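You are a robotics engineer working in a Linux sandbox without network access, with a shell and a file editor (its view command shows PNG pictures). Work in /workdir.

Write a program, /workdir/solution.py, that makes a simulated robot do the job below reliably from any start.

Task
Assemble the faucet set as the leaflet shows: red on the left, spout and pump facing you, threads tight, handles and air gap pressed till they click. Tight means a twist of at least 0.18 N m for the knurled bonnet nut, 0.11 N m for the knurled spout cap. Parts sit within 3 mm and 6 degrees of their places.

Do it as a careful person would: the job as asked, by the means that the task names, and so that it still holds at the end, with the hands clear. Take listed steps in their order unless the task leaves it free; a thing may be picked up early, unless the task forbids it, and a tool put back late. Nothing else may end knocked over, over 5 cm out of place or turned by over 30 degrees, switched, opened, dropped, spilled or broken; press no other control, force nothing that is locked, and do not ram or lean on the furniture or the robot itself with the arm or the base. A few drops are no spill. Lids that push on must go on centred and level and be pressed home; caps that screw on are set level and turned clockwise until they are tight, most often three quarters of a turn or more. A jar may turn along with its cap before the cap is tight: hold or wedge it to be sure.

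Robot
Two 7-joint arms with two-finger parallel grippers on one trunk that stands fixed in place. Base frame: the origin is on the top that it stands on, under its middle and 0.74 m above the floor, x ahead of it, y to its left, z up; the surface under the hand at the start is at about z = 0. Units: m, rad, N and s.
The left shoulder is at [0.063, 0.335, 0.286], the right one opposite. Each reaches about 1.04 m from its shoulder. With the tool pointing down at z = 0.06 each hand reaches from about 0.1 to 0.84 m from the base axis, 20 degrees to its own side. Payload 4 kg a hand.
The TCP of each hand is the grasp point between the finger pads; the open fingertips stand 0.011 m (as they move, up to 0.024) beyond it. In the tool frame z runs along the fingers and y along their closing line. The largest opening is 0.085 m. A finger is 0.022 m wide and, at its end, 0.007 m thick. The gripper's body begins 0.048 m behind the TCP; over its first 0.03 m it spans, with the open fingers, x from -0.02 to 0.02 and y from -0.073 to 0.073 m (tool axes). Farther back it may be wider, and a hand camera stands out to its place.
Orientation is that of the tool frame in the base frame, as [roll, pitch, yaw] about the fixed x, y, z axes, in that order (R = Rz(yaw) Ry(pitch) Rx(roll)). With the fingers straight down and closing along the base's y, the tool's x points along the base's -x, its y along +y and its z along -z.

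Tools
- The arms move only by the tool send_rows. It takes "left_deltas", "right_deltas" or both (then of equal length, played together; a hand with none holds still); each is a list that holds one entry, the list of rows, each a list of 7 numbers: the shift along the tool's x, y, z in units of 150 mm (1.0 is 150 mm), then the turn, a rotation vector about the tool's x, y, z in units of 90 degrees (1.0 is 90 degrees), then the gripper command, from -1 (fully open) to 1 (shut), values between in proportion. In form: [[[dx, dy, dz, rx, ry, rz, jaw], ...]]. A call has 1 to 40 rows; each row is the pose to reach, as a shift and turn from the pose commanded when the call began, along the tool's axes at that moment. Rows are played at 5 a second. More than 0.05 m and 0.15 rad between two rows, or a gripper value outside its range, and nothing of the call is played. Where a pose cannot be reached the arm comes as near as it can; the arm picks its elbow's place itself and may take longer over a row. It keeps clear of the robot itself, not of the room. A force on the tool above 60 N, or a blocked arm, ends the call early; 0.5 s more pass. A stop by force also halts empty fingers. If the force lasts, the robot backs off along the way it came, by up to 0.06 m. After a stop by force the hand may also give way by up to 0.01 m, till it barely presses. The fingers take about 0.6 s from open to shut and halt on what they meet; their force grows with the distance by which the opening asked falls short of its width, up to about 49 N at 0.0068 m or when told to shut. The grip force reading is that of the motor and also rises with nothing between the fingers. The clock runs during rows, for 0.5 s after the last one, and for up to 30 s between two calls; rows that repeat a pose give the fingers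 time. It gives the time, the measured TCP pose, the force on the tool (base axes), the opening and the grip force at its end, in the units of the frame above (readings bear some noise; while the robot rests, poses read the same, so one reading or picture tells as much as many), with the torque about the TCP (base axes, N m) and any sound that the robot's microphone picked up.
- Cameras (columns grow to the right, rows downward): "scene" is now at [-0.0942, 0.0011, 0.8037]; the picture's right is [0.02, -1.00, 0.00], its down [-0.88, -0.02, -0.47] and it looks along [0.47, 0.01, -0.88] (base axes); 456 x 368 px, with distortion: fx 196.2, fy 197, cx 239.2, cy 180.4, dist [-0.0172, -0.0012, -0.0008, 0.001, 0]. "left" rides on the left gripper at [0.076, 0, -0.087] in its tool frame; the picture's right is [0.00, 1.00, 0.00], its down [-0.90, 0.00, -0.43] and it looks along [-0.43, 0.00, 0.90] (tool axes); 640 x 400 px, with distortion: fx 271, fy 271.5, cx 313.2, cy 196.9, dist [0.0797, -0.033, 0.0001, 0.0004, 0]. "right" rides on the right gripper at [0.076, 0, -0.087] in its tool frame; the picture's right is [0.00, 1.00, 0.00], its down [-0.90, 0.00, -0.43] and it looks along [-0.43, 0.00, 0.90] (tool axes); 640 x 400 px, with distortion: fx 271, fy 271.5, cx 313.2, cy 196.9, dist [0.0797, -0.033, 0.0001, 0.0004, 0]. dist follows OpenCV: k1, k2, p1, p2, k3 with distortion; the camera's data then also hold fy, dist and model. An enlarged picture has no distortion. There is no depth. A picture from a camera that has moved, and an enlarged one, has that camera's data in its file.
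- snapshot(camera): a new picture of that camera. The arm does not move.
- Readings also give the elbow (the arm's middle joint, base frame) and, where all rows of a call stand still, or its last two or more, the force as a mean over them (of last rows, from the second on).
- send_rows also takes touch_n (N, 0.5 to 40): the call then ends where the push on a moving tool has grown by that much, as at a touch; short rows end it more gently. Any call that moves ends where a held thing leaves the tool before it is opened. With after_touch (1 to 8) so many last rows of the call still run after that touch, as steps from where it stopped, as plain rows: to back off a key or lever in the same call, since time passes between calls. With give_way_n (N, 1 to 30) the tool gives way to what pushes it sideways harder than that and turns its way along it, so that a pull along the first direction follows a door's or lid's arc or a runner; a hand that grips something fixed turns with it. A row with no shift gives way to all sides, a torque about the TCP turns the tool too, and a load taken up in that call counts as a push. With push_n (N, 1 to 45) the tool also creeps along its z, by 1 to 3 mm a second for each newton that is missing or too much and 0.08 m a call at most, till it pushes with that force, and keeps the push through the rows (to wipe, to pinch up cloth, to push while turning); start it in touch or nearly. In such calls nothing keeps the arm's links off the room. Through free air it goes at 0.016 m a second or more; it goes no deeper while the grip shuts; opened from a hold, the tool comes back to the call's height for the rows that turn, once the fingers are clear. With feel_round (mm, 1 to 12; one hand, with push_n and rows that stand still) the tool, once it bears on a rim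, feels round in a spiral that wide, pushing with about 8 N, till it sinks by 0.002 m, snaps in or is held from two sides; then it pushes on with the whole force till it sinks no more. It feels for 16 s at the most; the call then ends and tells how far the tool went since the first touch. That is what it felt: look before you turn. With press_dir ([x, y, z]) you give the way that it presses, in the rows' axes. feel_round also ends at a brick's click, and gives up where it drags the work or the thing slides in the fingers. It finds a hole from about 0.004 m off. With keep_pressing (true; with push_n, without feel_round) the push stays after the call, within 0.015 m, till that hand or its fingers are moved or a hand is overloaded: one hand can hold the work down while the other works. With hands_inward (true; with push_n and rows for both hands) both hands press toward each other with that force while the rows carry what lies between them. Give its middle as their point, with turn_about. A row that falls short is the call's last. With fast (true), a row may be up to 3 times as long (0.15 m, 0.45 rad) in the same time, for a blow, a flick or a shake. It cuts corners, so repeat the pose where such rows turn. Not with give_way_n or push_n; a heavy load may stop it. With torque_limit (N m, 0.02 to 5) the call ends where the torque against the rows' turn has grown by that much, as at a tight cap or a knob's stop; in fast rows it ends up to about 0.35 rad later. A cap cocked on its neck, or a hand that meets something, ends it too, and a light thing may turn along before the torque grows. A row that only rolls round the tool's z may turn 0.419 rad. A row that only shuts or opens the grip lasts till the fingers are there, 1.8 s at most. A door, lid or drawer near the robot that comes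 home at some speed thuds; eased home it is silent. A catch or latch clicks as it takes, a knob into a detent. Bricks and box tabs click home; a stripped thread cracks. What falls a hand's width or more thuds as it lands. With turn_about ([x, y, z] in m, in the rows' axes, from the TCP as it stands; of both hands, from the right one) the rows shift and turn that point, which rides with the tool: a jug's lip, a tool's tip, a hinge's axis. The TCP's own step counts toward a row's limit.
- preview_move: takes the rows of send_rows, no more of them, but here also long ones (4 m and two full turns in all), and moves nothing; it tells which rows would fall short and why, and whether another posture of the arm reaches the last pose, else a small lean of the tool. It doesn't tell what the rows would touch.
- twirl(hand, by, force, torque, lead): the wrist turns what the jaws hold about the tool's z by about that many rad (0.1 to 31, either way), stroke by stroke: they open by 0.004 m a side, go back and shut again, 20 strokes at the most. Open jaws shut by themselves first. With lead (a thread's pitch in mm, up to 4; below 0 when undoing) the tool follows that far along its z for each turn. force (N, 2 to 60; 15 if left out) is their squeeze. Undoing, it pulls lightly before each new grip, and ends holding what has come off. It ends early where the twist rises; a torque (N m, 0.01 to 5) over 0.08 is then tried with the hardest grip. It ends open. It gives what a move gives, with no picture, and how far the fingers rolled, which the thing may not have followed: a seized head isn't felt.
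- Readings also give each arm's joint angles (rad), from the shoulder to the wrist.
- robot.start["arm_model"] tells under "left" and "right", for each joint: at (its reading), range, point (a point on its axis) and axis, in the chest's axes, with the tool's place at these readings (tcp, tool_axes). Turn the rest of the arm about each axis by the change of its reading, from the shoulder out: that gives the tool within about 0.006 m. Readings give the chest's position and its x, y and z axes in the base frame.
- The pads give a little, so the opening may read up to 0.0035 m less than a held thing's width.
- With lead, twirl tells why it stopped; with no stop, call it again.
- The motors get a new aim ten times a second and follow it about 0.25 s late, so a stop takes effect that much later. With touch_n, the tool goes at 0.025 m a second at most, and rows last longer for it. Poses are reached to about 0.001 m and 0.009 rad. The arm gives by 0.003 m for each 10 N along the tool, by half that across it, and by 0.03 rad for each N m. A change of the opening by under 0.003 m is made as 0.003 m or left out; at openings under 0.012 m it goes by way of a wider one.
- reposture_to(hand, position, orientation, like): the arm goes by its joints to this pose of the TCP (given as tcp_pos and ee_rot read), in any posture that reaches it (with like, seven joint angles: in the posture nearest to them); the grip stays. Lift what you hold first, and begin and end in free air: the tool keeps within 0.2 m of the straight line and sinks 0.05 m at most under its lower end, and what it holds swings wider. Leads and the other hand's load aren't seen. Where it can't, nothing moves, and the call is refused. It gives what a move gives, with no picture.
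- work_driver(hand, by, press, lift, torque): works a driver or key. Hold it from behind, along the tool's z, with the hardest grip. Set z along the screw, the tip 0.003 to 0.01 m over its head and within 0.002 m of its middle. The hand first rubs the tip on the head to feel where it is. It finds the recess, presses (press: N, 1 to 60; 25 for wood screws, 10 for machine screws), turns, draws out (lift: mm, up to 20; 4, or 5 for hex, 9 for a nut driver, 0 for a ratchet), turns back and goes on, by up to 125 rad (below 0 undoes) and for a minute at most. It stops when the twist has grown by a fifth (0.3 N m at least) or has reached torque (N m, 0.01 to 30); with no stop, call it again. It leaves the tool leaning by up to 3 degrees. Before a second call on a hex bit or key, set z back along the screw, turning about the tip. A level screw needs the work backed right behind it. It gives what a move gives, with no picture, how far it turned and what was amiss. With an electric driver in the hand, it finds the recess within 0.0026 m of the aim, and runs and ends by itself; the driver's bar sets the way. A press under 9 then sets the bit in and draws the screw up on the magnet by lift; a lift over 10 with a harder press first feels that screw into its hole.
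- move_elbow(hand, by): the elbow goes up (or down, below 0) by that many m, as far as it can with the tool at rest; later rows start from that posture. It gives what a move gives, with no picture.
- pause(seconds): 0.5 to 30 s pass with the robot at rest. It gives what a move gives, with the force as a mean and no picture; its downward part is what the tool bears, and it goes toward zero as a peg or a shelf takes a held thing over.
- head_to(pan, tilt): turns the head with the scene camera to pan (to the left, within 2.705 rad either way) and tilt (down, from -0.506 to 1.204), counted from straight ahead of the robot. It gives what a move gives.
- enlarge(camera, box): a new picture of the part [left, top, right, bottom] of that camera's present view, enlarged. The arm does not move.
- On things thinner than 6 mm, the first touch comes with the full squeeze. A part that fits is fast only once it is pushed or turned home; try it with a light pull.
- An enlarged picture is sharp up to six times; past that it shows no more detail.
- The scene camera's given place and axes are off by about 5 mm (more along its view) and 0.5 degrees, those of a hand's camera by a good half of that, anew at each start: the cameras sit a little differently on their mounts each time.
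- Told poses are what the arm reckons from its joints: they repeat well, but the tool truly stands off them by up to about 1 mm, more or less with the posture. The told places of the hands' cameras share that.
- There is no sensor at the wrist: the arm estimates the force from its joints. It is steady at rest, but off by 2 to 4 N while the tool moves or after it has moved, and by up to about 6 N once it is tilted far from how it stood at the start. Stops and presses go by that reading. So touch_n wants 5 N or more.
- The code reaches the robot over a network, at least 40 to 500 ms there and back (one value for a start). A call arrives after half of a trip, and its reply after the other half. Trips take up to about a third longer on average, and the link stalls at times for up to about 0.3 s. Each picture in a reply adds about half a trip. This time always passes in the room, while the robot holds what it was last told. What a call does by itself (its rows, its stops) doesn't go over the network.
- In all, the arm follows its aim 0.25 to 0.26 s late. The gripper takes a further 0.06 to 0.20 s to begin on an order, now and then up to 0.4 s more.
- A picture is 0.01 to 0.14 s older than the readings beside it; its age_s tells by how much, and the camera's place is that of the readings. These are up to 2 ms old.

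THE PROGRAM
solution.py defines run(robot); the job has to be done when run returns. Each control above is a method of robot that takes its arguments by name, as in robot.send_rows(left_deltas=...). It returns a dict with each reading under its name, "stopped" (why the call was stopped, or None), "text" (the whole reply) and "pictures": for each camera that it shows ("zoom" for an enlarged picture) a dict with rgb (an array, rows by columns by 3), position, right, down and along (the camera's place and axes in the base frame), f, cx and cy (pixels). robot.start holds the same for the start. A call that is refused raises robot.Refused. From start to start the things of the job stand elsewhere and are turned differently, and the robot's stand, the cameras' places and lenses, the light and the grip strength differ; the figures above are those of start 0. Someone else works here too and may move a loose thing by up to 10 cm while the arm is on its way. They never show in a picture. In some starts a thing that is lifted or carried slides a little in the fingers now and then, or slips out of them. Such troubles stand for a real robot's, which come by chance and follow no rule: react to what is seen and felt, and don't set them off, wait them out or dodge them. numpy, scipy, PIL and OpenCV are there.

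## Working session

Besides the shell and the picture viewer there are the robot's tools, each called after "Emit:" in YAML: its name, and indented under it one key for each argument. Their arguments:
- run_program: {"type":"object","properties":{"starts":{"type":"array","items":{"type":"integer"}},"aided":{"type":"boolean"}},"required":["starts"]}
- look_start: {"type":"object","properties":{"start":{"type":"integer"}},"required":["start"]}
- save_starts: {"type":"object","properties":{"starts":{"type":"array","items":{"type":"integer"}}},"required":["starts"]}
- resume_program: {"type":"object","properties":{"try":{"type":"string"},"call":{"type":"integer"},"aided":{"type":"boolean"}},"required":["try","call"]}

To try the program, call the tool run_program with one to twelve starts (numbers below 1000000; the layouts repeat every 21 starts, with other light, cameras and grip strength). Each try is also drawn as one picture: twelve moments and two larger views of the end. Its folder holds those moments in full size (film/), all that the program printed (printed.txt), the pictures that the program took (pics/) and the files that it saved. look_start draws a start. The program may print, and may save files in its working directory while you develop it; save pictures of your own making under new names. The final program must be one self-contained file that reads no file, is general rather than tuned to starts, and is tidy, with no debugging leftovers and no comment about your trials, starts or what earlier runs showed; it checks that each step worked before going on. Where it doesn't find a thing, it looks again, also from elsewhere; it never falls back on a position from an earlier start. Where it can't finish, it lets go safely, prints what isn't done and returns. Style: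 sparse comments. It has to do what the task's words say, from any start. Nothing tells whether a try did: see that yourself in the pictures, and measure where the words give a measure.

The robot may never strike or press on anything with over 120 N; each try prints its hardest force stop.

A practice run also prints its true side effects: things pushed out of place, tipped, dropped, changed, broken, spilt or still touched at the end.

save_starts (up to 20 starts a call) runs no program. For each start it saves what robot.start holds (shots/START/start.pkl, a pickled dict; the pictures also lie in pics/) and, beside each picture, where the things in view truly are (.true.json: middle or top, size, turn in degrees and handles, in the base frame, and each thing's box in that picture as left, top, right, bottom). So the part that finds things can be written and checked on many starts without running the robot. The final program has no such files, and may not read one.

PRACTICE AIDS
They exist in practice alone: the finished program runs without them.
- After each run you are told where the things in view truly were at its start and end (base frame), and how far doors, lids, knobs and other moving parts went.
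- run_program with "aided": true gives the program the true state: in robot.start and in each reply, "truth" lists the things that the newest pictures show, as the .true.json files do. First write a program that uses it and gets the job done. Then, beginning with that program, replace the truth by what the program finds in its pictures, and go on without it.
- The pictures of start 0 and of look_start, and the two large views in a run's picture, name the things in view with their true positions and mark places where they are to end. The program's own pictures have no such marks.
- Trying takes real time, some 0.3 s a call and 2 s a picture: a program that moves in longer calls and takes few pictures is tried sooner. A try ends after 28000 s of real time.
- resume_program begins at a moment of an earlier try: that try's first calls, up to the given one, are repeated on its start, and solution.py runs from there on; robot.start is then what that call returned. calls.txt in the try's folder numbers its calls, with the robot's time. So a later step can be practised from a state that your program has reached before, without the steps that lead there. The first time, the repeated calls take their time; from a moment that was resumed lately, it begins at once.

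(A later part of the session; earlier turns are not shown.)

```bash
cd /workdir && cat src/50_bench.py
```

```text
# ---------------------------------------------------------------- the bench and plans on it

CELL, CORNER, CELLS = 0.002, np.array([-0.2, -1.0]), (600, 1000)
BACK = shift(z=-0.035)      # the last of the way to a part runs along the fingers
TAKE_RISE, PUT_RISE = 0.14, 0.06
TAKE_GAPS = (0.007, 0.0035)


def cells(points):
    at = np.clip(((points[..., :2] - CORNER) / CELL).astype(int), 0, np.array(CELLS) - 1)
    return at[..., 0], at[..., 1]


def disc(radius):
    return cv2.getStructuringElement(cv2.MORPH_ELLIPSE, (2 * round(radius / CELL) + 1,) * 2)


class Relief:
    """The height of everything on the bench, also widened by several margins."""
    MARGINS = (0.002, 0.004, 0.008, 0.014, 0.024)
    PRICES = (np.inf, 6, 2.5, 0.8, 0.25, 0)

    def __init__(self, top, points):
        self.top = top.copy()
        np.maximum.at(self.top, cells(points), points[:, 2].astype(np.float32))
        self.layers = [cv2.dilate(self.top, disc(margin)) for margin in self.MARGINS]

    def sunk(self, points, level):
        return (self.layers[level][cells(points)] - points[..., 2]).max(initial=-1)

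    def price(self, points):
        at = cells(points)
        return self.PRICES[sum((layer[at] + 0.001 < points[..., 2]).all() for layer in self.layers)]


@dataclasses.dataclass
class Stance:
    """A tool pose to work at, with the pose and posture to come from."""
    cost: float = np.inf
    tool: np.ndarray = None
    hover: np.ndarray = None
    posture: np.ndarray = None
    opening: float = OPEN


@dataclasses.dataclass
class Move:
    """A way to take a part and slide it free; with a width of 0, to push it with shut fingers."""
    cost: float = np.inf
    arm: Arm = None
    width: float = 0.0
    take: Stance = None
    slide: np.ndarray = None
    seats: bool = False


def cheapest(options):
    return min(options, key=lambda option: option.cost, default=Stance())


class Bench:
    def __init__(self, arms):
        self.arms, self.parts, self.pose = arms, catalogue(), None
        self.valve, self.deck, self.jig = valve_shape(), deck_shape(), jig_shape()
        self.misses = []    # arms with tool poses at which something went wrong
        axes = [c + CELL * (np.arange(n) + 0.5) for c, n in zip(CORNER, CELLS)]
        self.grid = np.stack(np.meshgrid(*axes, 0, indexing='ij'), -1)[:, :, 0].astype(np.float32)
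        self.bare, self.cluttered = np.zeros((2, *CELLS), bool)
        self.columns = np.zeros(CELLS, np.float32)
        for foot in [np.zeros(3)] + [arm.links.shoulder for arm in arms]:
            self.columns[np.linalg.norm(self.grid[..., :2] - foot[:2], axis=2) < 0.055] = 0.36

    def place(self, part):
        return self.pose @ shift(0, *np.array(part.place) * MM) @ turn(EZ, part.facing)

    def seated(self, part, rise=0.0):
        """The part's pose, put straight over its place but turned as it is."""
        return pose(self.place(part)[:3, 3] + EZ * rise) @ turn(EZ, yaw_of(part.pose))

    def things(self, *without):
        fixed = [(shape, self.pose) for shape in (self.valve, self.deck, self.jig) if self.pose is not None]
        return fixed + [(p.shape, p.pose) for p in self.parts if p not in without and p.pose is not None]

    def covers(self, points, margin=0.0):
        """Whether the points are over the bench."""
        return (np.abs(apply(inv(self.pose), points)[..., :2]) < np.array([0.44, 0.64]) - margin).all(-1)

    def locate(self, part, T):
        part.pose, footprint = T, np.zeros(CELLS, np.uint8)
        footprint[cells(part.points())] = 1
        self.cluttered &= cv2.dilate(footprint, disc(0.012)) == 0

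    def note(self, view):
        """Marks where the view shows bare bench, and where something that is no known thing."""
        at, _, inside = view.pixels(self.grid)
        known = np.minimum(view.robot, view.depths(self.things()))
        k = 2 * int(0.004 * view.f / view.eye[2, 3]) + 1
        inside &= (cv2.erode(known, np.ones((k, k), np.uint8))[at] > 8) & self.covers(self.grid)
        wood = view.colours[WOOD][at] > 0.4
        steep = np.linalg.norm(self.grid[..., :2] - view.eye[:2, 3], axis=2) < 0.5 * view.eye[2, 3]
        self.cluttered[inside] = (~wood & (steep | ~self.bare))[inside]
        self.bare[inside] = ~self.cluttered[inside]

    def clutter(self):
        """Heights for unknown things: a wide one is the leaflet, which leans away from the robot."""
        mask = cv2.morphologyEx(self.cluttered.astype(np.uint8), cv2.MORPH_OPEN, disc(0.006))
        mask = ndimage.binary_fill_holes(mask).astype(np.uint8)
        _, labels, stats, _ = cv2.connectedComponentsWithStats(mask)
        wide = (stats[labels, cv2.CC_STAT_WIDTH] * CELL > 0.25) & (mask > 0)
        run = np.zeros(CELLS, np.float32)
        for i in np.flatnonzero(wide.any(1)):
            run[i] = wide[i] * (CELL + ndimage.maximum_filter1d(run[i - 1], 2 * (i % 2) + 1))
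        return np.where(wide, np.minimum(0.02 + 2.3 * run, 0.29), mask * 0.08).astype(np.float32)

    def relief(self, without=None):
        points = [apply(T, shape.skin[:, :3]) for shape, T in self.things(without)]
        return Relief(np.maximum(self.columns, self.clutter()), np.vstack(points + [-EZ]))

    def room(self, relief, height):
        """How good each cell is to work at: far from all that is higher than height, and in easy reach."""
        taken = (relief.top > height) | ~self.covers(self.grid, 0.03)
        room = np.minimum(cv2.distanceTransform((~taken).astype(np.uint8), cv2.DIST_L2, 5) * CELL, 0.13)
        reach = np.array([np.linalg.norm(self.grid[..., :2] - arm.links.shoulder[:2], axis=2) for arm in self.arms])
        return room - 0.3 * np.maximum(np.abs(reach - 0.47) - 0.14, 0).min(0) - 0.02 * reach.max(0)

    def stance(self, arm, relief, T, width, rise, gaps=(0.0035,)):
        """What it costs the arm to come down from rise above T and work there."""
        if T[2, 2] > 0.05:
            return Stance()
        options = []
        for room in gaps:
            hand = hand_points(opening := min(width + 2 * room, OPEN) if width else 0)
            price = relief.price(np.vstack([apply(T, hand), apply(T @ BACK, hand)]))
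            options.append((price + 300 * (gaps[0] - room), opening))
        price, opening = min(options)
        q, strain = arm.links.inverse(T) if price < np.inf else (None, 0)
        if q is None:
            return Stance()
        forearm = np.linspace(*arm.links.forward(q)[1][1:], 8)[:, None] + circle(1, 1) * 0.035 - EZ * 0.05
        if relief.sunk(forearm, -1) > 0:
            return Stance()
        price += 0.6 * np.arccos(-T[2, 2]) ** 2 + 20 * max(np.linalg.norm(T[:3, 3] - arm.links.shoulder) - 0.68, 0)
        price += 4 * sum(other is arm and near(T, miss, 0.03, 0.45) for other, miss in self.misses)
        inward = unit((arm.links.shoulder - T[:3, 3]) * [1, 1, 0])
        for nearer in (0, 0.04):
            hover = pose(inward * nearer + EZ * (rise - 0.035 * abs(T[2, 2]))) @ T @ BACK
            above, more = arm.links.inverse(hover, q, 1.0)
            if above is not None and np.abs(above - q).max() < 1.0:
                return Stance(price + (strain + more) / 2 + 50 * nearer, T, hover, above, opening)
        return Stance()

    def slides(self, part, relief):
        """The shifts, shortest first, after which the part can be lifted clear of the deck."""
        points = part.points(0.005)

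        def under(points):
            p = np.abs(apply(inv(self.pose), points))
            return (p[..., 0] < 0.066) & (p[..., 1] < 0.226) & (p[..., 2] < 0.064)

        if not under(points).any() or points[:, 2].min() > 0.015:
            return [np.zeros(3)]
        found = []
        for way in circle(1, 0.39):
            steps = np.outer(np.arange(0.01, 0.16, 0.005), way)
            paths = points + steps[:, None] + EZ * 0.004
            blocked = under(paths).any(1)
            if not blocked[-1]:
                count = np.argmin(blocked) + 2
                path = paths[:count][~under(paths[:count])]
                inward = np.diff(under(paths[:count]).sum(1)).max(initial=0) > 3
                if not inward and relief.sunk(path, 0) < 0:
                    found.append(steps[:count][-1])
        return sorted(found, key=np.linalg.norm)

    def take(self, arm, relief, part, grip, slides):
        best = cheapest(self.stance(arm, relief, part.pose @ S @ grip.tool, grip.width, TAKE_RISE, TAKE_GAPS)
                        for S in part.twins)
        for slide in slides if best.cost < np.inf else ():
            if relief.price(apply(pose(slide) @ best.tool, hand_points(grip.width))) < np.inf:
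                return Move(grip.cost + best.cost, arm, grip.width, best, slide)
        return Move()

    def seatings(self, part, relief):
        """The poses in which the part may go on, each with the price of turning it afterwards."""
        place = self.place(part)
        found = [(0, place @ S) for S in part.twins]
        for yaw in np.arange(-150, 151, 30) * DEG if part.order == 1 else ():
            points = apply(place @ turn(EZ, yaw), part.shape.hull())
            points = points[np.linalg.norm(points[:, :2] - place[:2, 3], axis=1) > 0.03]
            if yaw and relief.sunk(points, 2) < 0:
                found.append((2 + abs(yaw), place @ turn(EZ, yaw)))
        return found + [(price + 1, shift(z=part.sinks * MM) @ T) for price, T in found if part.sinks]

    def layings(self, part, relief):
        """Poses in which the part may be laid on the bench, each with the price of going on from it."""
        found, merit = [], self.room(relief, 0)
        for _ in range(4):
            spot = self.grid[np.unravel_index(merit.argmax(), CELLS)].astype(float)
            merit[np.linalg.norm(self.grid - spot, axis=2) < 0.15] = -1
            for T, yaw in itertools.product(map(part.resting, part.rests), np.arange(0, 2 * np.pi, np.pi / 4)):
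                goal = pose(spot) @ turn(EZ, yaw) @ T
                price = relief.price(apply(goal, part.shape.hull(0.008)) + EZ * 0.003)
                twins = part.twins[::1 if part.order else 2] if 0.3 < lean_of(T) < 2.8 else [pose()]
                found += [(price + 6 * lean_of(T), goal @ S) for S in twins if price < 1]
        return found

    def put(self, arm, relief, tool, width, goals, rise):
        best = Stance()
        for price, goal in sorted(goals, key=lambda option: option[0]):
            if price < best.cost:
                stance = self.stance(arm, relief, goal @ tool, width, rise)
                best = cheapest([best, dataclasses.replace(stance, cost=stance.cost + price)])
        return best

    def pushers(self, part, way):
        """Poses of the shut hand behind the part, or in one of its holes, for a push that way."""
        points, middle = part.points(0.004), part.middle * [1, 1, 0]
        behind = ((points - middle) @ way)[np.abs((points - middle) @ np.cross(EZ, way)) < 0.014].min(initial=0)
        leans = [pose()] + [turn(axis, lean * DEG) for axis in circle(1, 1) for lean in (15, 30, 45)]
        for side, lean in itertools.product(range(4), leans):
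            T = lean @ downward(np.arctan2(way[1], way[0]) + side * np.pi / 2) @ shift(z=-tip_reach(0))
            T = shift(z=-apply(T, hand_points(0))[:, 2].min()) @ T
            for back, up in itertools.product((0.017, 0.026), (0.003, 0.007)):
                yield pose(middle + way * (behind - back) + EZ * up) @ T, back - 0.011
            for hook in part.hooks if lean_of(lean) == 0 and lean_of(part.pose) < 0.1 else ():
                yield pose(apply(part.pose, hook) * [1, 1, 0] + EZ * 0.014) @ T, 0

    def nudges(self, part, relief):
        """Pushes with shut fingers, priced by the room that they leave the part."""
        everything, room, points = self.relief(), self.room(relief, 0.03), part.points(0.004)
        for way in circle(1, 0.39):
            steps = itertools.takewhile(lambda step: relief.sunk(points + step + EZ * 0.002, 0) < 0,
                                        np.outer(np.arange(0.015, 0.08, 0.01), way))
            slide = max(steps, key=lambda step: room[cells(points + step)].mean(), default=np.zeros(3))
            gain = room[cells(points + slide)].mean() - room[cells(points)].mean()
            for (T, run_up), arm in itertools.product(self.pushers(part, way) if gain > 0.004 else (), self.arms):
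                take = self.stance(arm, everything if run_up else relief, T, 0, TAKE_RISE)
                if take.cost < np.inf:
                    for stroke in (slide + way * run_up, slide / 2 + way * run_up):
                        price = relief.price(apply(T, hand_points(0)) + np.linspace(0 * way, stroke, 6)[:, None])
                        if price < np.inf and arm.links.inverse(pose(stroke) @ T)[0] is not None:
                            share = (stroke @ way - run_up) / (slide @ way)
                            yield Move(take.cost + price - 150 * gain * share, arm, 0, take, stroke)

    def plan(self, part):
        """The best way to take the part to its place or, failing that, to a better one on the bench."""
        relief = self.relief(part)
        slides = self.slides(part, relief)
        takes = functools.cache(lambda arm, i: self.take(arm, relief, part, part.grips[i], slides))
        for seats in (True, False):
            goals = self.seatings(part, relief) if seats else self.layings(part, relief)
            best, rise = Move(), part.entry * MM * seats + PUT_RISE
            for i, arm in itertools.product(np.argsort([grip.cost for grip in part.grips]), self.arms):
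                grip = part.grips[i]
                if (grip.seats or not seats) and grip.cost < best.cost and (move := takes(arm, i)).cost < best.cost:
                    put = self.put(arm, relief, grip.tool, grip.width, goals, rise)
                    best = cheapest([best, dataclasses.replace(move, cost=move.cost + put.cost, seats=seats)])
            if best.cost < np.inf:
                return best
        return cheapest(self.nudges(part, relief))

    def follow(self, move, part, before):
        """The move, adapted to where the part is now seen; None if it no longer suits."""
        T = part.pose @ inv(before) @ move.take.tool
        take = self.stance(move.arm, self.relief(part), T, move.width, TAKE_RISE, TAKE_GAPS)
        if near(T, move.take.tool, 0.02, 0.3) and take.cost < move.take.cost + 4:
            return dataclasses.replace(move, take=take)
        return None
```

```bash
cd /workdir && cat src/60_worker.py
```

```text
# ---------------------------------------------------------------- moving and looking

class Worker:
    """Moves the hands over the bench and keeps its picture of the bench up to date."""

    def __init__(self, robot):
        self.cell = Cell(robot)
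        self.arms = self.cell.arms
        self.bench = Bench(self.arms)
        self.active = None

    def route(self, arm, T, q):
        """Poses along the arc of the joints to T, lifted over whatever stands in the way."""
        relief, points = self.bench.relief(arm.load), np.vstack([hand_points(arm.width), hand_points(arm.opening)])
        if arm.load:
            points = np.vstack([points, apply(arm.held, arm.load.shape.hull())])
        middle = arm.links.forward((arm.joints + q) / 2)[0]
        middle[:3, 3] = 0.42, 0.5 * middle[1, 3], 0.33
        via, options = arm.links.inverse(middle, (arm.joints + q) / 2, 1.0)[0], []
        for postures in [(arm.joints, q)] + [(arm.joints, via, q)] * (via is not None):
            arc = [arm.links.forward(a + (b - a) * t)[0] for a, b in zip(postures, postures[1:])
                   for t in np.linspace(0, 1, int(np.abs(b - a).max() / 0.08) + 2)]
            arc = [arm.aim] + arc[1:-1] + [T]
            lifts = ndimage.maximum_filter1d([max(relief.sunk(apply(P, points), -1) + 0.02, 0) for P in arc], 3)
            options.append((max(*lifts, 0.15), [shift(z=lift) @ P for lift, P in zip(lifts, arc)] + [T]))
        return min(options, key=lambda option: option[0])[1]

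    def travel(self, arm, T, q, opening=OPEN):
        if self.active not in (None, arm):
            self.park(self.active)
        self.active = arm
        arm.go(self.route(arm, T, q)[0], step=0.03)
        if not arm.load:
            arm.opening = opening
        arrived = arm.line(*self.route(arm, T, q), step=0.045)
        if not arrived and not self.cell.reading['stopped']:
            arm.line(at_height(arm.aim, max(arm.aim[2, 3], 0.38)))
            arrived = arm.jump(at_height(T, max(T[2, 3], 0.38)), q) and arm.line(T)
        if not arrived:
            raise Trouble('the arm did not get there')
        if np.abs(arm.joints - q).max() > 0.8:
            arm.jump(T, q)

    def park(self, arm):
        T = shift(0.2, 0.62 * arm.side, 0.42) @ downward(0.6 * arm.side)
        self.active = arm
        self.travel(arm, T, arm.links.inverse(T, arm.joints)[0])
        self.active = None

    def look(self, arm, points, *ignored):
        """A view of the points, knowing what hides them: the robot, its load and other things."""
        view = self.cell.photograph(arm.name, arm.pose @ arm.camera, points)
        if arm.load:
            arm.load.pose = arm.pose @ arm.held
        view.robot = view.depths([(finger_shape(arm.width), arm.pose), *self.arms[0].limbs, *self.arms[1].limbs])
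        view.front = np.minimum(view.robot, view.depths(self.bench.things(*ignored)))
        return view

    def overlook(self, point, height, arms=None, yaws=range(-180, 180, 30)):
        """Brings a camera to a new place over the point, looking down past the fingers; gives its arm."""
        relief, options = self.bench.relief(), []
        for arm, yaw, lean in itertools.product(arms or self.arms, yaws, (0, 10, 20)):
            inward = unit((arm.links.shoulder - point) * [1, 1, 0])
            T = (pose(point) @ turn(np.cross(EZ, inward), lean * DEG) @ shift(z=height)
                 @ downward(yaw * DEG, -13 * DEG) @ pose(-arm.camera[:3, 3]))
            q, strain = arm.links.inverse(T, arm.joints)
            if q is not None and relief.sunk(apply(T, hand_points(OPEN)), -1) < -0.02:
                cost = strain + lean / 10 + 0.1 * np.abs(q - arm.joints).sum() + (arm is not self.active)
                options.append((cost + 9 * near(T, arm.pose, 0.06, 1.0), arm, T, q))
        if not options:
            raise Trouble('no camera gets there')
        _, arm, T, q = min(options, key=lambda option: option[0])
        self.travel(arm, T, q)
        return arm

    def find_deck(self):
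        """Finds the deck roughly, with the head's camera."""
        bench, whole = self.bench, Shape(2)
        whole.skin = np.vstack([bench.deck.skin, bench.valve.skin[::4]])
        for pan in (0.0, 0.45, -0.45):
            self.cell.call('head_to', pan=pan, tilt=1.05)
            eye = eye_of(self.cell.call('snapshot', camera='scene')['pictures']['scene'])
            middle = eye[:3, 3] - eye[:3, 2] * eye[2, 3] / eye[2, 2]
            view = self.cell.photograph('scene', eye, box_around(middle, (0.21, 0.42, 0)))
            for _, T in Plan(view, middle, (0.25, 0.4)).search(whole, pose(), np.arange(-45, 46, 3) * DEG, 2):
                T = fit(view, [(bench.valve, T), (bench.deck, T)], spreads(6, 6, 2, 0.1, 0.1, 2), T) @ T
                colour, share = colouring(view, bench.valve, T)
                if agreement(view, [(bench.valve, T)]) * colour > 0.3 and share > 0.9:
                    bench.pose = shift(*T[:2, 3]) @ turn(EZ, yaw_of(T))
                    return
        raise Trouble('the deck is not to be seen')

    def find_mount(self, arm):
        """Finds how the camera sits on the hand, from the edges of the open pads."""
        for x in (-0.15, -0.12, 0.1):
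            self.overlook(apply(self.bench.pose, (x, 0.3 * arm.side, 0)), 0.42, [arm])
            tool, pads = arm.pose, pad_shape(arm.width)
            view = self.look(arm, apply(tool, box_around((0, 0, 0), (0.012, OPEN / 2 + 0.015, 0.02))))
            view.front = view.depths([])
            frame, spread = pose(tool[:3, 3], view.eye[:3, :3]), spreads(2, 2, 3, 0.25, 0.25, 0.25)
            starts = [pose(depth * MM * view.eye[:3, 2]) @ tool for depth in (0, -4, 4)]
            seen = [fit(view, [(pads, T)], spread, frame, rounds=(1, 0.4, 0.15, 0, 0)) @ T for T in starts]
            scores = [agreement(view, [(pads, T)], 0) for T in seen]
            if max(scores) > 0.6:
                self.cell.mounts[arm.name] = (self.cell.mounts[arm.name] @ inv(view.eye) @ tool
                                              @ inv(seen[np.argmax(scores)]) @ view.eye)
                return
        raise Trouble('the hand camera does not show its fingers')

    def sight_deck(self, arm):
        """The deck's x, y and yaw, as the arm's camera sees them from opposite sides."""
        bench = self.bench
        for yaw in (0, 180):
            self.overlook(apply(bench.pose, (0, 0, 0.1)), 0.3, [arm], range(yaw - 45, yaw + 46, 15))
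            view = self.look(arm, apply(bench.pose, box_around((0, 0, 0.11), (0.05, 0.21, 0.03))))
            view.front = view.robot
            things = [(bench.valve, bench.pose), (bench.deck, bench.pose)]
            T = fit(view, things, spreads(5, 5, 0.5, 0.1, 0.1, 1), bench.pose, rounds=(1, 0.4, 0.15, 0, 0)) @ bench.pose
            if agreement(view, [(bench.valve, T), (bench.deck, T)]) > 0.5:
                yield *T[:2, 3], yaw_of(T)

    def guesses(self, plan, part, fallen):
        """Poses of the part in the plan's view, each with its merit."""
        for T in [part.resting(rest) for rest in part.rests[:None if fallen else part.usual]] + part.stands:
            for score, guess in plan.search(part.shape, T, part.yaws(T), 3):
                seen = match(plan.view, part.shape, [(guess, spreads(3, 3, 0.5, 0.3, 0.3, 4))], rounds=(1, 0))
                yield seen.edge * (score * seen.colour * seen.share) ** 0.5, part, seen.pose

    def identify(self, views, parts, fallen=False):
        """Gives each of the parts the best pose that no other explains better."""
        found = []
        for view in views:
            plan = Plan(view, *view.footprint())
            found += [guess for part in parts for guess in self.guesses(plan, part, fallen)]
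        for merit, part, T in sorted(found, key=lambda guess: -guess[0]):
            points = apply(T, part.shape.hull(0.006))
            if part.pose is None and merit > 0.33 and all(
                    (cKDTree(p.points(0.006)).query(points)[0] < 0.008).mean() < 0.25
                    for p in self.bench.parts if p.pose is not None):
                self.bench.locate(part, T)

    def survey(self):
        bench, decks, views = self.bench, [], []
        for arm in self.arms:
            self.find_mount(arm)
            decks += self.sight_deck(arm)
            if decks:
                x, y, yaw = np.mean(decks, axis=0)
                bench.pose = shift(x, y) @ turn(EZ, yaw)
            for y in (0.15 * arm.side, 0.43 * arm.side):
                self.overlook(apply(bench.pose, (0.02, y, 0)), 0.47, [arm], [90 * arm.side + d for d in (0, -10, 10)])
                views += [self.look(arm, apply(bench.pose, box_around((x, y, 0), (0.25, 0.17, 0)))) for x in (-0.1, 0.16)]
        if not decks:
            raise Trouble('the valve body is not where it seemed to be')
        self.identify(views, bench.parts)
        for view in views:
            bench.note(view)
        for part in bench.parts:
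            if part.pose is None:
                self.seek(part)
        nuts = [part for part in bench.parts if 'nut' in part.name]
        nuts[0].pose, nuts[1].pose = sorted((nut.pose for nut in nuts), key=lambda T: -T[1, 3])

    def seek(self, part, around=None):
        """Looks for the part, however it lies: first around a point, then all over the bench."""
        bench = self.bench
        part.pose = None
        points = [apply(bench.pose, (x, y, 0)) for x in (-0.22, 0.04, 0.28) for y in (-0.45, -0.15, 0.15, 0.45)]
        points.sort(key=lambda p: bench.bare[cells(box_around(p, (0.08, 0.1, 0)))].mean() if around is None
                    else np.linalg.norm(p - around))
        for point in ([] if around is None else [around * [1, 1, 0]]) + points:
            try:
                arm = self.overlook(point, 0.44)
            except Trouble:
                continue
            view = self.look(arm, box_around(point, (0.18, 0.18, 0)))
            self.identify([view], [p for p in bench.parts if p.pose is None], fallen=True)
            bench.note(view)
            if part.pose is not None:
                return
        raise Trouble(f'the {part.name} is nowhere to be seen')

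    def confirm(self, arm, part):
        """Looks closely at the part where it was last seen; tells whether it is there."""
        view = self.look(arm, box_around(part.points(0.01), 0.008), part)
        seen = match(view, part.shape, [(part.pose, spreads(3, 3, 0.5, 0.3, 0.3, 3)),
                                        (part.pose, spreads(4, 4, 2, 5, 5, 5))])
        for twin in [p for p in self.bench.parts if p.plain and part.plain and p is not part and not p.fitted]:
            other = match(view, twin.shape, [(at_height(seen.pose, 0), spreads(3, 3, 0.5, 0.3, 0.3, 3))])
            if other.plausible and other.edge > seen.edge + 0.1 and twin.pose is not None:
                part.pose, twin.pose = twin.pose, other.pose
                return False
        if seen.plausible:
            self.bench.locate(part, seen.pose)
        return seen.plausible

    def spot(self, arm, part):
        """Looks at the part and its surroundings, and for it if it has gone; tells whether it is in view."""
        middle, before = part.middle, part.pose
        there = self.confirm(arm, part)
        if not there and part.pose is not before:
            return False
        view = self.look(arm, box_around(part.points(0.02), (0.11, 0.11, 0)), part)
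        if not there:
            part.pose = None
            self.identify([view], [part], fallen=True)
        self.bench.note(view)
        if part.pose is None:
            self.seek(part, middle)
            return False
        return True

    def sight_load(self, arm):
        """Measures how the part sits in the fingers."""
        part, tool = arm.load, arm.pose
        points = apply(arm.held, part.shape.hull(0.008))
        view = self.look(arm, apply(tool, box_around(points[np.abs(points[:, 0]) < 0.08], 0.008)), part)
        frame, spread = tool @ shift(z=0.008), spreads(1.5, 0.3, 2, 0.5, 3, 0.5)
        trials = [(part.pose, spread)] + [(frame @ turn(EY, tilt * DEG) @ inv(frame) @ part.pose, 2.5 * spread)
                                          for tilt in (0, 15, -15, 35, -35)]
        seen = match(view, part.shape, trials, frame)
        if seen.edge < 0.4:
            raise Trouble('it cannot be made out in the fingers')
        arm.held, part.pose = inv(tool) @ seen.pose, seen.pose

    def sight_place(self, arm, part, error=pose(), doubt=1.5):
        """By how much the part's place, as the camera sees it from here, is off its reckoned pose."""
        bench = self.bench
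        centre = bench.place(part)[:3, 3] + EZ * part.entry * MM / 2
        view = self.look(arm, box_around(centre, (0.035, 0.035, 0.015 + part.entry * MM / 2)))
        firm = [p for p in bench.parts if p.fitted and p is not part and p.order not in (1, 2)]
        view.front = np.minimum(view.robot, view.depths([(p.shape, p.pose) for p in bench.parts
                                                         if p not in firm and p.pose is not None]))
        things = [(bench.valve, bench.pose), (bench.deck, bench.pose)] + [(p.shape, p.pose) for p in firm]
        found = fit(view, [(shape, error @ T) for shape, T in things],
                    spreads(doubt, doubt, 0.2, 0.02, 0.02, 0.1), pose(centre)) @ error
        return found if agreement(view, [(shape, found @ T) for shape, T in things]) > 0.4 else error
```

```bash
cd /workdir && cat src/70_fitter.py; cat dev/t6.py dev/trace.py dev/truth.py
```

```text
# ---------------------------------------------------------------- the job

class Fitter(Worker):
    def approach(self, part):
        """Brings a hand close over the part, looking as it goes, until a plan fits what it sees."""
        bench = self.bench
        for _ in range(6):
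            if part.pose is None:
                self.seek(part)
            move = bench.plan(part)
            if move.cost == np.inf:
                self.spot(self.overlook(part.middle * [1, 1, 0], 0.36), part)
                continue
            arm, before, self.aimed = move.arm, part.pose, (move.arm, move.take.tool)
            self.travel(arm, move.take.hover, move.take.posture)
            if not self.spot(arm, part):
                bench.misses.append(self.aimed)
            elif move := bench.follow(move, part, before):
                before, tool = part.pose, move.take.tool
                arm.jaws(move.take.opening)
                arm.go(shift(z=np.clip(part.points()[:, 2].max() - tool[2, 3], 0, 0.04) + 0.02) @ tool @ BACK, step=0.025)
                if not self.confirm(arm, part):
                    bench.misses.append(self.aimed)
                elif move := bench.follow(move, part, before):
                    return move
        raise Trouble('there is no way to take it')

    def reach_in(self, arm, tool):
        arm.aim = arm.pose
        if not arm.feel(tool @ BACK, tool):
            raise Trouble('the fingers met something on the way down')

    def fetch(self, part):
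        """Takes the part up or, where it has no room for that, pushes it to where it has more."""
        move = self.approach(part)
        arm = move.arm
        arm.jaws(move.take.opening)
        self.reach_in(arm, move.take.tool)
        if not move.width:
            start = arm.pose
            arm.feel(pose(move.slide) @ arm.aim, step=0.003, force=12)
            part.pose = pose((arm.pose - start)[:3, 3] - unit(move.slide) * 0.006) @ part.pose
            arm.line(pose(-unit(move.slide) * 0.004) @ arm.aim, step=0.004)
            arm.go(arm.aim @ BACK, step=0.012)
            return move
        if abs(arm.jaws(0) - move.width) > 0.0045:
            raise Trouble('the fingers did not get it')
        points = apply(inv(arm.pose), part.points(0.001))
        between = points[(np.abs(points[:, 0]) < 0.011) & (np.abs(points[:, 2] - tip_reach(move.width) + 0.018) < 0.018), 1]
        across = (between.min() + between.max()) / 2 if len(between) else 0
        arm.load, arm.held = part, shift(y=-across) @ inv(arm.pose) @ part.pose
        arm.go(shift(z=0.004) @ arm.aim, step=0.004)
        if move.slide.any() and not arm.feel(pose(move.slide) @ arm.aim, force=12):
            raise Trouble('it is caught under the deck')
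        arm.go(shift(z=0.035) @ arm.aim, step=0.012)
        self.sight_load(arm)
        return move

    def carry(self, arm, goals, rise):
        """Takes the load over the best of the goals; gives that goal and the opening to let go with."""
        put = self.bench.put(arm, self.bench.relief(arm.load), inv(arm.held), arm.width, goals, rise)
        if put.cost == np.inf:
            raise Trouble('it cannot be put there as it sits in the fingers')
        self.aimed, hover = (arm, put.tool), at_height(put.tool, put.hover[2, 3])
        q = arm.links.inverse(hover, put.posture, 1.0)[0]
        self.travel(arm, *((put.hover, put.posture) if q is None else (hover, q)))
        return put.tool @ arm.held, put.opening

    def release(self, arm, opening):
        part, arm.load = arm.load, None
        if part:
            part.pose = arm.pose @ arm.held
        arm.jaws(opening)
        arm.line(arm.aim @ BACK, step=0.012)

    def lay_down(self, arm):
        part = arm.load
        for _ in range(3):
            planned = arm.held
            goal, opening = self.carry(arm, self.bench.layings(part, self.bench.relief(part)), PUT_RISE)
            self.sight_load(arm)
            if near(planned, arm.held, 0.004, 6 * DEG):
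                break
        arm.feel(shift(z=-0.008) @ goal @ inv(arm.held), step=0.003, force=7)
        self.release(arm, opening)

    def line_up(self, arm, part, goal):
        """Lowers the load by eye to just over its way in; gives the goal as seen, or None if the load slid."""
        planned, error = arm.held, pose()
        height = self.bench.place(part)[2, 3] + (part.entry + 6) * MM
        for doubt in (1.5, 0.6, 0.4, 0.4):
            self.sight_load(arm)
            if not near(planned, arm.held, 0.004, 6 * DEG):
                return None
            error = self.sight_place(arm, part, error, doubt)
            above = at_height(error @ goal, height)
            if near(part.pose, above, 0.0025, 2 * DEG):
                break
            arm.go(shift(z=0.015) @ above @ inv(arm.held), step=0.02)
            arm.feel(above @ inv(arm.held))
        return error @ goal

    def sink(self, arm, part, goal, search):
        """Lowers the load onto its place; tells whether it got there."""
        home, tool = self.bench.place(part)[2, 3], goal @ inv(arm.held)
        let_fall = goal[2, 3] > home + 0.003
        bottom = tool if let_fall else shift(z=-0.003) @ tool

        def excess():
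            return (arm.pose @ arm.held)[2, 3] - max(goal[2, 3], home + part.stands_off * MM) - 0.002

        start = arm.aim = arm.pose
        goals = [at_height(tool, start[2, 3] - 0.004), bottom]
        for first in (0, 1, 1):
            if arm.feel(*goals[first:], step=0.0025, force=6) and let_fall:
                break
            before = excess()
            arm.push(11)
            if not 0 < excess() < before - 0.002:
                break
        if excess() > 0 and search:
            arm.push(11, feel_round=3)
        self.sight_load(arm)
        if excess() > 0:
            arm.line(at_height(arm.aim, start[2, 3] + 0.01), step=0.008)
            self.sight_load(arm)
            return False
        return True

    def seat(self, arm, part):
        bench, blocked = self.bench, 0
        for _ in range(6):
            goal, opening = self.carry(arm, bench.seatings(part, bench.relief(part)), part.entry * MM + PUT_RISE)
            goal = self.line_up(arm, part, goal)
            if goal is None:
                continue
            if self.sink(arm, part, goal, search=blocked > 0):
                self.release(arm, opening)
                part.fitted = True
                part.pose = self.bench.seated(part, part.stands_off * MM)
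                return self.inspect(arm, part, part.stands_off + 2.5)
            blocked += 1
            if blocked == 3:
                break
        raise Trouble('it does not go on')

    def inspect(self, arm, part, high=2.0):
        """Checks by eye that the part sits on its place, at most so many mm too high."""
        place = self.bench.place(part)
        for again in (False, True):
            if again:
                arm = self.overlook(part.middle, 0.24)
            view = self.look(arm, box_around(part.points(0.01), 0.008), part)
            frame = pose(place[:3, 3] + EZ * (part.middle - place[:3, 3]))
            trials = [(part.pose, spreads(1.5, 1.5, 1.5, 0.7, 0.7, 3)), (part.pose, spreads(4, 4, 4, 5, 5, 8))]
            trials += [(shift(z=rise) @ part.pose, spreads(4, 4, 4, 6, 6, 10)) for rise in (0.008, 0.016)]
            seen = match(view, part.shape, trials, frame)
            off = inv(place) @ seen.pose
            if seen.plausible and np.hypot(*off[:2, 3]) < 0.004 and off[2, 3] < high * MM and lean_of(off) < 4 * DEG:
                part.pose = seen.pose
                part.pose = self.bench.seated(part, max(off[2, 3], 0) if high > 3 else 0)
                return
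        part.fitted, part.pose = False, seen.pose
        raise Trouble('it does not sit right')

    def come_over(self, part, grips, turns=(0.0,)):
        """Brings a hand over the fitted part, for a grip with room for these turns; gives the tool's goal."""
        bench, options = self.bench, []
        relief = bench.relief(part)
        for arm, grip, S in itertools.product(self.arms, grips, part.twins):
            T = part.pose @ S @ grip.tool
            stances = [bench.stance(arm, relief, about(part.pose[:3, 3], turn(EZ, a)) @ T, grip.width, 0.08, (0.005,))
                       for a in turns]
            cost = max(stance.cost for stance in stances) + grip.cost + (arm is not self.active)
            if cost < np.inf:
                options.append((cost + 0.2 * np.abs(stances[0].posture - arm.joints).sum(), arm, stances[0]))
        if not options:
            raise Trouble('there is no room to get at it')
        _, arm, stance = min(options, key=lambda option: option[0])
        self.aimed = arm, stance.tool
        self.travel(arm, stance.hover, stance.posture)
        error = self.sight_place(arm, part)
        arm.jaws(stance.opening)
        arm.go(shift(z=0.005) @ error @ stance.tool @ BACK, step=0.02)
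        return arm, error, error @ stance.tool

    def tighten(self, part):
        grip = cheapest(part.grips)
        grip = dataclasses.replace(grip, tool=shift(z=0.002) @ grip.tool)
        arm, _, tool = self.come_over(part, [grip], (0, 1.0, -1.0))
        self.reach_in(arm, tool)
        for _ in range(4):
            arm.call('twirl', hand=arm.name, by=30, force=20, torque=part.torque, lead=1.5)
            if tight := 'rose to the torque' in self.cell.reading['text']:
                break
        self.release(arm, grip.width + 0.012)
        part.pose = self.bench.seated(part)
        self.inspect(arm, part)
        if not tight:
            raise Trouble('it does not get tight')

    def press(self, part):
        tips = Grip(shift(z=part.shape.hull()[:, 2].max()) @ downward() @ shift(z=-tip_reach(0)), 0, 0, True)
        arm, _, tool = self.come_over(part, [tips])
        clicks = self.cell.clicks
        arm.feel(shift(z=-0.008) @ tool, step=0.003, force=7)
        for force in (30, 45):
            if self.cell.clicks == clicks:
                arm.push(force)
        arm.line(shift(z=0.045) @ arm.aim, step=0.015)
        arm.jaws(OPEN)
        part.pose = self.bench.seated(part)
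        self.inspect(arm, part)
        if self.cell.clicks == clicks:
            raise Trouble('it did not click')

    def face(self, part):
        """Swivels the part until it faces the robot; tells whether that was needed."""
        for turned in range(4):
            angle = wrap(yaw_of(self.bench.place(part)) - yaw_of(part.pose))
            if abs(angle) < 3 * DEG:
                return turned > 0
            grips = [grip for grip in part.grips if grip.seats and grip.cost < 0.5]
            arm, error, tool = self.come_over(part, grips, np.linspace(0, angle, 4))
            self.reach_in(arm, tool)
            width, swivel = arm.jaws(0), about(apply(error, part.pose[:3, 3]), turn(EZ, angle / 20))
            arm.play([np.linalg.matrix_power(swivel, i + 1) @ tool for i in range(20)], touch_n=15)
            part.pose = arm.pose @ inv(tool) @ part.pose
            self.release(arm, width + 0.01)
            part.pose = self.bench.seated(part)
            self.inspect(arm, part)
        raise Trouble('it does not turn to face the robot')

    def install(self, part):
        for _ in range(5):
            if part.fitted:
                break
            move = self.fetch(part)
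            self.heard = self.cell.clicks
            if move.seats:
                self.seat(move.arm, part)
            elif move.width:
                self.lay_down(move.arm)
        if not part.fitted:
            raise Trouble('it cannot be taken in a way that fits')
        if part.torque:
            self.tighten(part)
        if part.clicks and self.cell.clicks == self.heard:
            self.press(part)
        if part.order == 1:
            self.face(part)

    def let_go(self):
        """Frees the hand at work, laying down what it holds."""
        arm = self.active
        if arm is None:
            return
        part = arm.load
        if part and arm.width > 0.003:
            self.lay_down(arm)
            return
        arm.load = None
        self.release(arm, min(arm.width + 0.01, OPEN))
        if part:
            self.seek(part, (arm.pose @ arm.held)[:3, 3])

    def persist(self, name, step, *arguments):
        for _ in range(6):
            try:
                if self.tangled:
                    self.let_go()
                self.tangled = False
                return step(*arguments)
            except Trouble as trouble:
                print(f'{name}: {trouble}')
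                self.tangled = True
                self.bench.misses += [self.aimed] * (self.aimed is not None)
                self.aimed = None
        raise Trouble(f'gave up on the {name}')

    def work(self):
        self.aimed, self.tangled = None, False
        for arm in self.arms:
            self.park(arm)
        self.find_deck()
        self.survey()
        for part in self.bench.parts:
            self.persist(part.name, self.install, part)
        self.park(self.active)
def run(robot):
    w = begin(robot)
    try: w.work()
    except Exception: say(traceback.format_exc()); print(traceback.format_exc()[-300:])
    finally: print('real %.0f sim %.0f' % (time.time() - T0, w.cell.reading['time_s']), [p.name for p in w.bench.parts if not p.fitted])
import time, pickle, sys, traceback
np.set_printoptions(precision=1, suppress=True, linewidth=200)
LOG = open('log.txt', 'w'); T0 = time.time()
def say(*a): print(*a, file=LOG, flush=True)
def extra(d):
    return ' | '.join(l[:170] for l in d['text'].split('\n') if not l.startswith(('time_s', 'left_', 'right_', 'chest', 'head pan', 'left joints', 'right joints', 'stops so far')))
_call = Cell.call
def call(s, name, **kw):
    s.n = getattr(s, 'n', 0) + 1
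    d = _call(s, name, **kw); e = extra(d)
    e = e.replace('the force on the tool changed by as much as was asked', 'touch').replace("; the commanded pose now lies on the row's line, as far along as the tool got", '')
    if name == 'enlarge': s.last = d['pictures']['zoom']
    elif e and name not in ('snapshot', 'head_to') or name == 'reposture_to': say('    >', s.n, name, sys._getframe(3).f_code.co_name, sys._getframe(4).f_code.co_name, e[:330])
    return d
Cell.call = call
def truth_of(w, part, T=None, th=None):
    T = part.pose if T is None else T
    l = [t for t in th or w.cell.reading.get('truth') or [] if t['name'] == TN.get(part.name, part.name)]
    if not l or T is None: return None, ''
    c = apply(T, true_mid(part))
    t = min(l, key=lambda t: np.linalg.norm(c - t['centre']))
    return t, 'err%s lean %.0f/%s' % ((c - t['centre']) / MM, lean_of(T) / DEG, t['tilt'])
_look = Worker.look
def look(w, arm, points, *ignored):
    v = _look(w, arm, points, *ignored); c = w.cell
    why = sys._getframe(1).f_code.co_name.replace('<listcomp>', 'survey')
    n = 'v%04d_%s' % (c.n, why); p = dict(c.last)
    cv2.imwrite(n + '.jpg', p.pop('rgb')[:, :, ::-1], [cv2.IMWRITE_JPEG_QUALITY, 97, cv2.IMWRITE_JPEG_SAMPLING_FACTOR, cv2.IMWRITE_JPEG_SAMPLING_FACTOR_444])
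    p.update(cam=arm.name, tool=arm.pose, width=arm.width, truth=c.reading.get('truth'), deck=w.bench.pose, eye=v.eye, wood=c.wood[arm.name], joints=[a.joints for a in w.arms],
             parts={q.name: (q.pose, q.fitted) for q in w.bench.parts}, job=getattr(w, 'job', None), load=arm.load and arm.load.name, held=arm.held, ignored=[q.name for q in ignored])
    pickle.dump(p, open(n + '.pk', 'wb'))
    return v
Worker.look = look
def traced(cls, name, after=None):
    f = getattr(cls, name)
    def g(w, *a, **k):
        M.clear(); r = f(w, *a, **k); say(w.cell.n, 't%.0f' % w.cell.reading['time_s'], name, after(w, r, *a) if after else ''); return r
    setattr(cls, name, g)
def tilt(T): return np.arccos(-T[2, 2]) / DEG
_match = match; M = []; _agree = agreement; A = [0]
def match(*a, **k): M.append(_match(*a, **k)); return M[-1]
def agreement(*a): A[0] = _agree(*a); return A[0]
def lk(): return 'like ' + ' / '.join('%.2f %.2f %.2f' % (m.edge, m.colour, m.share) for m in M[:3])
def true_at(w, part):
    t = truth_of(w, part, w.bench.place(part))[0]
    return t and 'TRUE %s yaw %s tilt %s z %s' % ((np.array(t['centre']) - w.F) / MM, t['yaw'], t['tilt'], t['foot_top_z'])
traced(Worker, 'find_deck', lambda w, r: ((w.bench.pose[:3, 3] - w.F) / MM, round(yaw_of(w.bench.pose) / DEG, 2), round(A[0], 2)))
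traced(Worker, 'find_mount', lambda w, r, a: '%s %s %s %.2f' % (a.name, w.cell.mounts[a.name][:3, 3] / MM, rotvec(w.cell.mounts[a.name]) / DEG * 10, A[0]))
_sd = Worker.sight_deck
def sight_deck(w, a):
    for d in _sd(w, a): say('deck', a.name, (np.array(d[:2]) - w.F[:2]) / MM, '%.2f %.2f' % (d[2] / DEG, A[0])); yield d
Worker.sight_deck = sight_deck
traced(Worker, 'survey', lambda w, r: ' | '.join('%s %s' % (p.name, truth_of(w, p, None, w.cell.robot.start.get('truth'))[1][3:]) for p in w.bench.parts))
traced(Worker, 'confirm', lambda w, r, a, p: '%s %s %s' % (r, lk(), truth_of(w, p)[1]))
traced(Worker, 'seek', lambda w, r, p, *a: '%s %s %s' % (p.name, p.pose[:3, 3] / MM, truth_of(w, p)[1]))
traced(Worker, 'sight_place', lambda w, r, a, p, *x: 'shift %s %.2f' % (((r @ w.bench.place(p))[:3, 3] - w.bench.place(p)[:3, 3] + (w.bench.pose[:3, 3] - w.F) * w.F.any()) / MM, A[0]))
traced(Fitter, 'approach', lambda w, m, p: '%s w%.0f open %.0f tilt %.0f cost %.1f %.1f seats %s at %s slide %s' % (m.arm.name, m.width / MM, m.take.opening / MM, tilt(m.take.tool), m.cost, m.take.cost, m.seats, m.take.tool[:3, 3] / MM, m.slide / MM))
traced(Fitter, 'lay_down')
traced(Fitter, 'reach_in', lambda w, r, a, T: 'miss %s' % ((a.pose - T)[:3, 3] / MM))
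traced(Fitter, 'sink', lambda w, r, a, p, g: '%s tilt %.0f off %s F %s %s' % (r, tilt(a.pose), (p.pose - g)[:3, 3] / MM, a.read('wrist_force'), true_at(w, p)))
_insp = Fitter.inspect
def inspect(w, a, p, *x):
    M.clear()
    try: _insp(w, a, p, *x)
    finally:
        if M: off = inv(w.bench.place(p)) @ M[-1].pose; say(w.cell.n, 'inspect', p.fitted, lk(), 'off', off[:3, 3] / MM, 'lean %.1f yaw %.1f' % (lean_of(off) / DEG, yaw_of(off) / DEG), true_at(w, p))
Fitter.inspect = inspect
_sl = Worker.sight_load
def sight_load(w, a):
    h = a.held; M.clear()
    try: _sl(w, a)
    finally:
        D = a.held @ inv(h)
        say(w.cell.n, 'load w%.1f moved %s %s' % (a.width / MM, D[:3, 3] / MM, rotvec(D) / DEG), lk(), truth_of(w, a.load)[1])
Worker.sight_load = sight_load
_acall = Arm.call
def acall(a, name, aim=None, **k):
    before = a.pose
    try: return _acall(a, name, aim, **k)
    finally:
        if name == 'twirl' or 'push_n' in k or ('touch_n' in k and sys._getframe(4).f_code.co_name in ('sink', 'press')):
            say('   ', 'twirl' if name == 'twirl' else 'push' if 'push_n' in k else 'feel', 'went', (a.pose - before)[:3, 3] / MM, 'tip %.1f' % ((a.pose[2, 3] - tip_reach(max(a.width, 0))) / MM),
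                'foot %.1f' % ((a.pose @ a.held)[2, 3] / MM) if a.load else '', 'F', a.read('wrist_force'))
Arm.call = acall
_inst = Fitter.install
def install(w, part):
    w.job = part.name; say('=====', part.name, 'real %.0f' % (time.time() - T0))
    try: _inst(w, part)
    except Trouble as e: say('!!!!!', w.cell.n, part.name, e); raise
Fitter.install = install
def begin(robot):
    w = Fitter(robot); w.F = np.zeros(3)
    if robot.start.get('truth'): w.F = true_parts([], robot.start['truth'])[:3, 3]
    return w
TN = {'spout': 'swivel spout', 'spout cap': 'knurled spout cap', 'hot handle': 'hot faucet handle', 'cold handle': 'cold faucet handle', 'pump collar': 'soap pump collar', 'hot bonnet nut': 'knurled bonnet nut', 'cold bonnet nut': 'knurled bonnet nut'}
def true_mid(part):
    P = part.shape.skin[:, :3]
    return {'spout': np.array([0.082, 0, 0.048]), 'soap pump': np.array([0.0305, 0, 0.0545])}.get(part.name, (P.min(0) + P.max(0)) / 2)
def true_pose(part, t):
    yaw = t['yaw'] * DEG
    if part.name == 'spout': R = turn(EZ, yaw - np.pi / 2) @ turn(EY, t['tilt'] * DEG)
    elif part.name == 'soap pump': R = turn(EZ, yaw - np.pi / 2) if t['tilt'] < 45 else turn(EZ, yaw + np.pi) @ turn(EY, 7.5 * DEG) @ turn(EX, -np.pi / 2)
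    else: R = turn(EZ, yaw)
    return pose(t['centre']) @ R @ pose(-true_mid(part))
def true_parts(parts, things):
    for part in parts:
        l = sorted([t for t in things if t['name'] == TN.get(part.name, part.name)], key=lambda t: -t['centre'][1] * part.place[0])
        if l and not (part.name == 'cold bonnet nut' and len(l) == 1): part.pose = true_pose(part, l[0])
    sp = [t for t in things if t['name'] == 'swivel spout'][0]['centre']
    return shift(round(sp[0] - 0.071, 3), sp[1] + 0.385)
```

```bash
cd /workdir && cat dev/off.py tmp/v5.py tmp/s1.py tmp/p1.py
```

```text
"""offline helpers"""
import glob,pickle,time,sys,os,json
for _f in sorted(glob.glob('/workdir/src/*.py')): exec(compile(open(_f).read(),_f,'exec'))
exec(open('/workdir/dev/truth.py').read())
np.set_printoptions(precision=2,suppress=True,linewidth=200)
def pic(n):
    n=n[:-3] if n.endswith('.pk') else n
    p=pickle.load(open(n+'.pk','rb')); p['rgb']=cv2.imread(n+('.png' if os.path.exists(n+'.png') else '.jpg'))[:,:,::-1].copy(); return p
def vpic(run,n): return pic(glob.glob('/workdir/runs/%s/v%04d_*.pk'%(run,n))[0])
class Rb: Refused=KeyError
def world(run,p=None):
    r=Rb(); r.start=pickle.load(open('/workdir/shots/%d/start.pkl'%(int(run.split('start')[1])%21),'rb')); w=Fitter(r)
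    if p is not None: restore(w,p)
    return w
def restore(w,p):
    w.bench.pose=p['deck']
    for q in w.bench.parts: q.pose,q.fitted=p['parts'][q.name]
    for a,j in zip(w.arms,p['joints']): w.cell.reading[a.name+'_joint angles']=j
def named(w,n): return [q for q in w.bench.parts if q.name==n][0]
def view_of(w,p):
    v=View(p,p['eye'],p['wood']); v.robot=v.depths([(finger_shape(p['width']),p['tool']),*w.arms[0].limbs,*w.arms[1].limbs])
    v.front=np.minimum(v.robot,v.depths(w.bench.things(*[named(w,n) for n in p['ignored']]))); return v
def draw(view,rgb,items,k=1,crop=None):
    im=cv2.resize(rgb[:,:,::-1],None,fx=k,fy=k,interpolation=cv2.INTER_CUBIC) if k!=1 else rgb[:,:,::-1].copy()
    allp=[]
    for it in items:
        sh,T=it[:2]; col=it[2] if len(it)>2 else (255,0,255)
        P,N=view.edges(sh,T,view.depths([(sh,T)]))
        uv=(view.project(P)[0]+.5)*k; allp.append(uv)
        for u,v in uv.astype(int): cv2.circle(im,(u,v),0 if k<2 else 1,col,-1)
    if crop and len(np.vstack(allp)):
        uv=np.vstack(allp); c=(uv.min(0)+uv.max(0))/2; h=max(uv.max(0)-uv.min(0))*.6+4
        im=cv2.resize(cv2.getRectSubPix(im,(int(2*h),int(2*h)),tuple(map(float,c))),(crop,crop),interpolation=cv2.INTER_AREA)
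    return im
def sheet(ims,cols,f='tmp/a.png'):
    H=max(i.shape[0] for i in ims);W=max(i.shape[1] for i in ims)
    ims=[np.pad(i,((0,H-i.shape[0]),(0,W-i.shape[1]),(0,0))) for i in ims]; ims+=[ims[0]*0]*(-len(ims)%cols)
    cv2.imwrite(f,np.vstack([np.hstack(ims[i:i+cols]) for i in range(0,len(ims),cols)]))
def label(im,t): 
    im=np.ascontiguousarray(im); cv2.putText(im,t,(2,12),0,.42,(0,0,0),3); cv2.putText(im,t,(2,12),0,.42,(0,255,255),1); return im
exec(open('dev/off.py').read())
run=sys.argv[1]; names=sys.argv[2:]
ps=[pic(f) for f in sorted(glob.glob(f'runs/{run}/v*_survey.pk'))]
w=world(run); th=[t for p in ps for t in p['truth'] or []]; ims=[]
for k,p in enumerate(ps):
    restore(w,p); v=view_of(w,p); plan=Plan(v,*v.footprint())
    for n in names:
        part=named(w,n); l=[t for t in th if t['name']==TN.get(n,n)]
        for T in [part.resting(r) for r in part.rests[:part.usual]]+part.stands:
            for score,g in plan.search(part.shape,T,part.yaws(T),3):
                m=match(v,part.shape,[(g,spreads(3,3,.5,.3,.3,4))],rounds=(1,0))
                d=min(np.linalg.norm(apply(m.pose,true_mid(part))-t['centre']) for t in l)
                print(k,n,'d %.0f score %.2f edge %.2f col %.2f share %.2f merit %.2f'%(d/MM,score,m.edge,m.colour,m.share,m.edge*(score*m.colour*m.share)**.5))
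    if k>=4: ims.append(cv2.resize(p['rgb'][:,:,::-1],None,fx=.6,fy=.6,interpolation=cv2.INTER_AREA))
cv2.imwrite('tmp/%s.png'%run,np.hstack(ims))
exec(open('dev/off.py').read())
ims=[]; run=None; k=.6; cols=3
for a in sys.argv[1:]:
    if 'start' in a: run=a; continue
    if a[0]=='k': k=float(a[1:]); continue
    if a[0]=='c': cols=int(a[1:]); continue
    p=vpic(run,int(a.rstrip('d'))); im=p['rgb'][:,:,::-1]
    if a.endswith('d'):
        w=world(run,p); v=view_of(w,p); im=draw(v,p['rgb'],[(named(w,n).shape,named(w,n).pose) for n in p['ignored'] if named(w,n).pose is not None])
    ims.append(label(cv2.resize(im,None,fx=k,fy=k,interpolation=cv2.INTER_AREA),run[-7:]+' '+a))
sheet(ims,min(cols,len(ims)))
exec(open('dev/off.py').read()); exec(open('dev/truth.py').read())
import json
class Rb: pass
for s in map(int,sys.argv[1:]):
    r=Rb(); r.start=pickle.load(open(f'shots/{s}/start.pkl','rb')); c=Cell(r); b=Bench(c.arms)
    th=list({(t['name'],tuple(t['centre'])):t for cam in ('scene','left','right') for t in json.load(open(f'shots/{s}/pics/000_{cam}.true.json'))['things']}.values())
    b.pose=true_parts(b.parts,th)
    out=[];t0=time.time()
    for part in b.parts:
        if part.pose is None: out.append(part.name+" ?"); continue
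        for k in range(3):
            t1=time.time(); m=b.plan(part)
            if m.cost==np.inf: out.append(part.name+' NONE'); break
            if m.cost>5 or not m.seats or m.slide.any() or k: out.append('%s %s%.0f w%.0f c%.1f %s slide%s %.0fs'%(part.name,m.arm.name[0],np.arccos(-m.take.tool[2,2])/DEG,m.width/MM,m.cost,'S' if m.seats else 'lay',np.round(m.slide[:2]/MM),time.time()-t1))
            if m.width: break
            part.pose=pose(m.slide-unit(m.slide)*.006)@part.pose
        part.pose=b.place(part)
    print(s,'%.0fs'%(time.time()-t0),' | '.join(out),flush=True)
```

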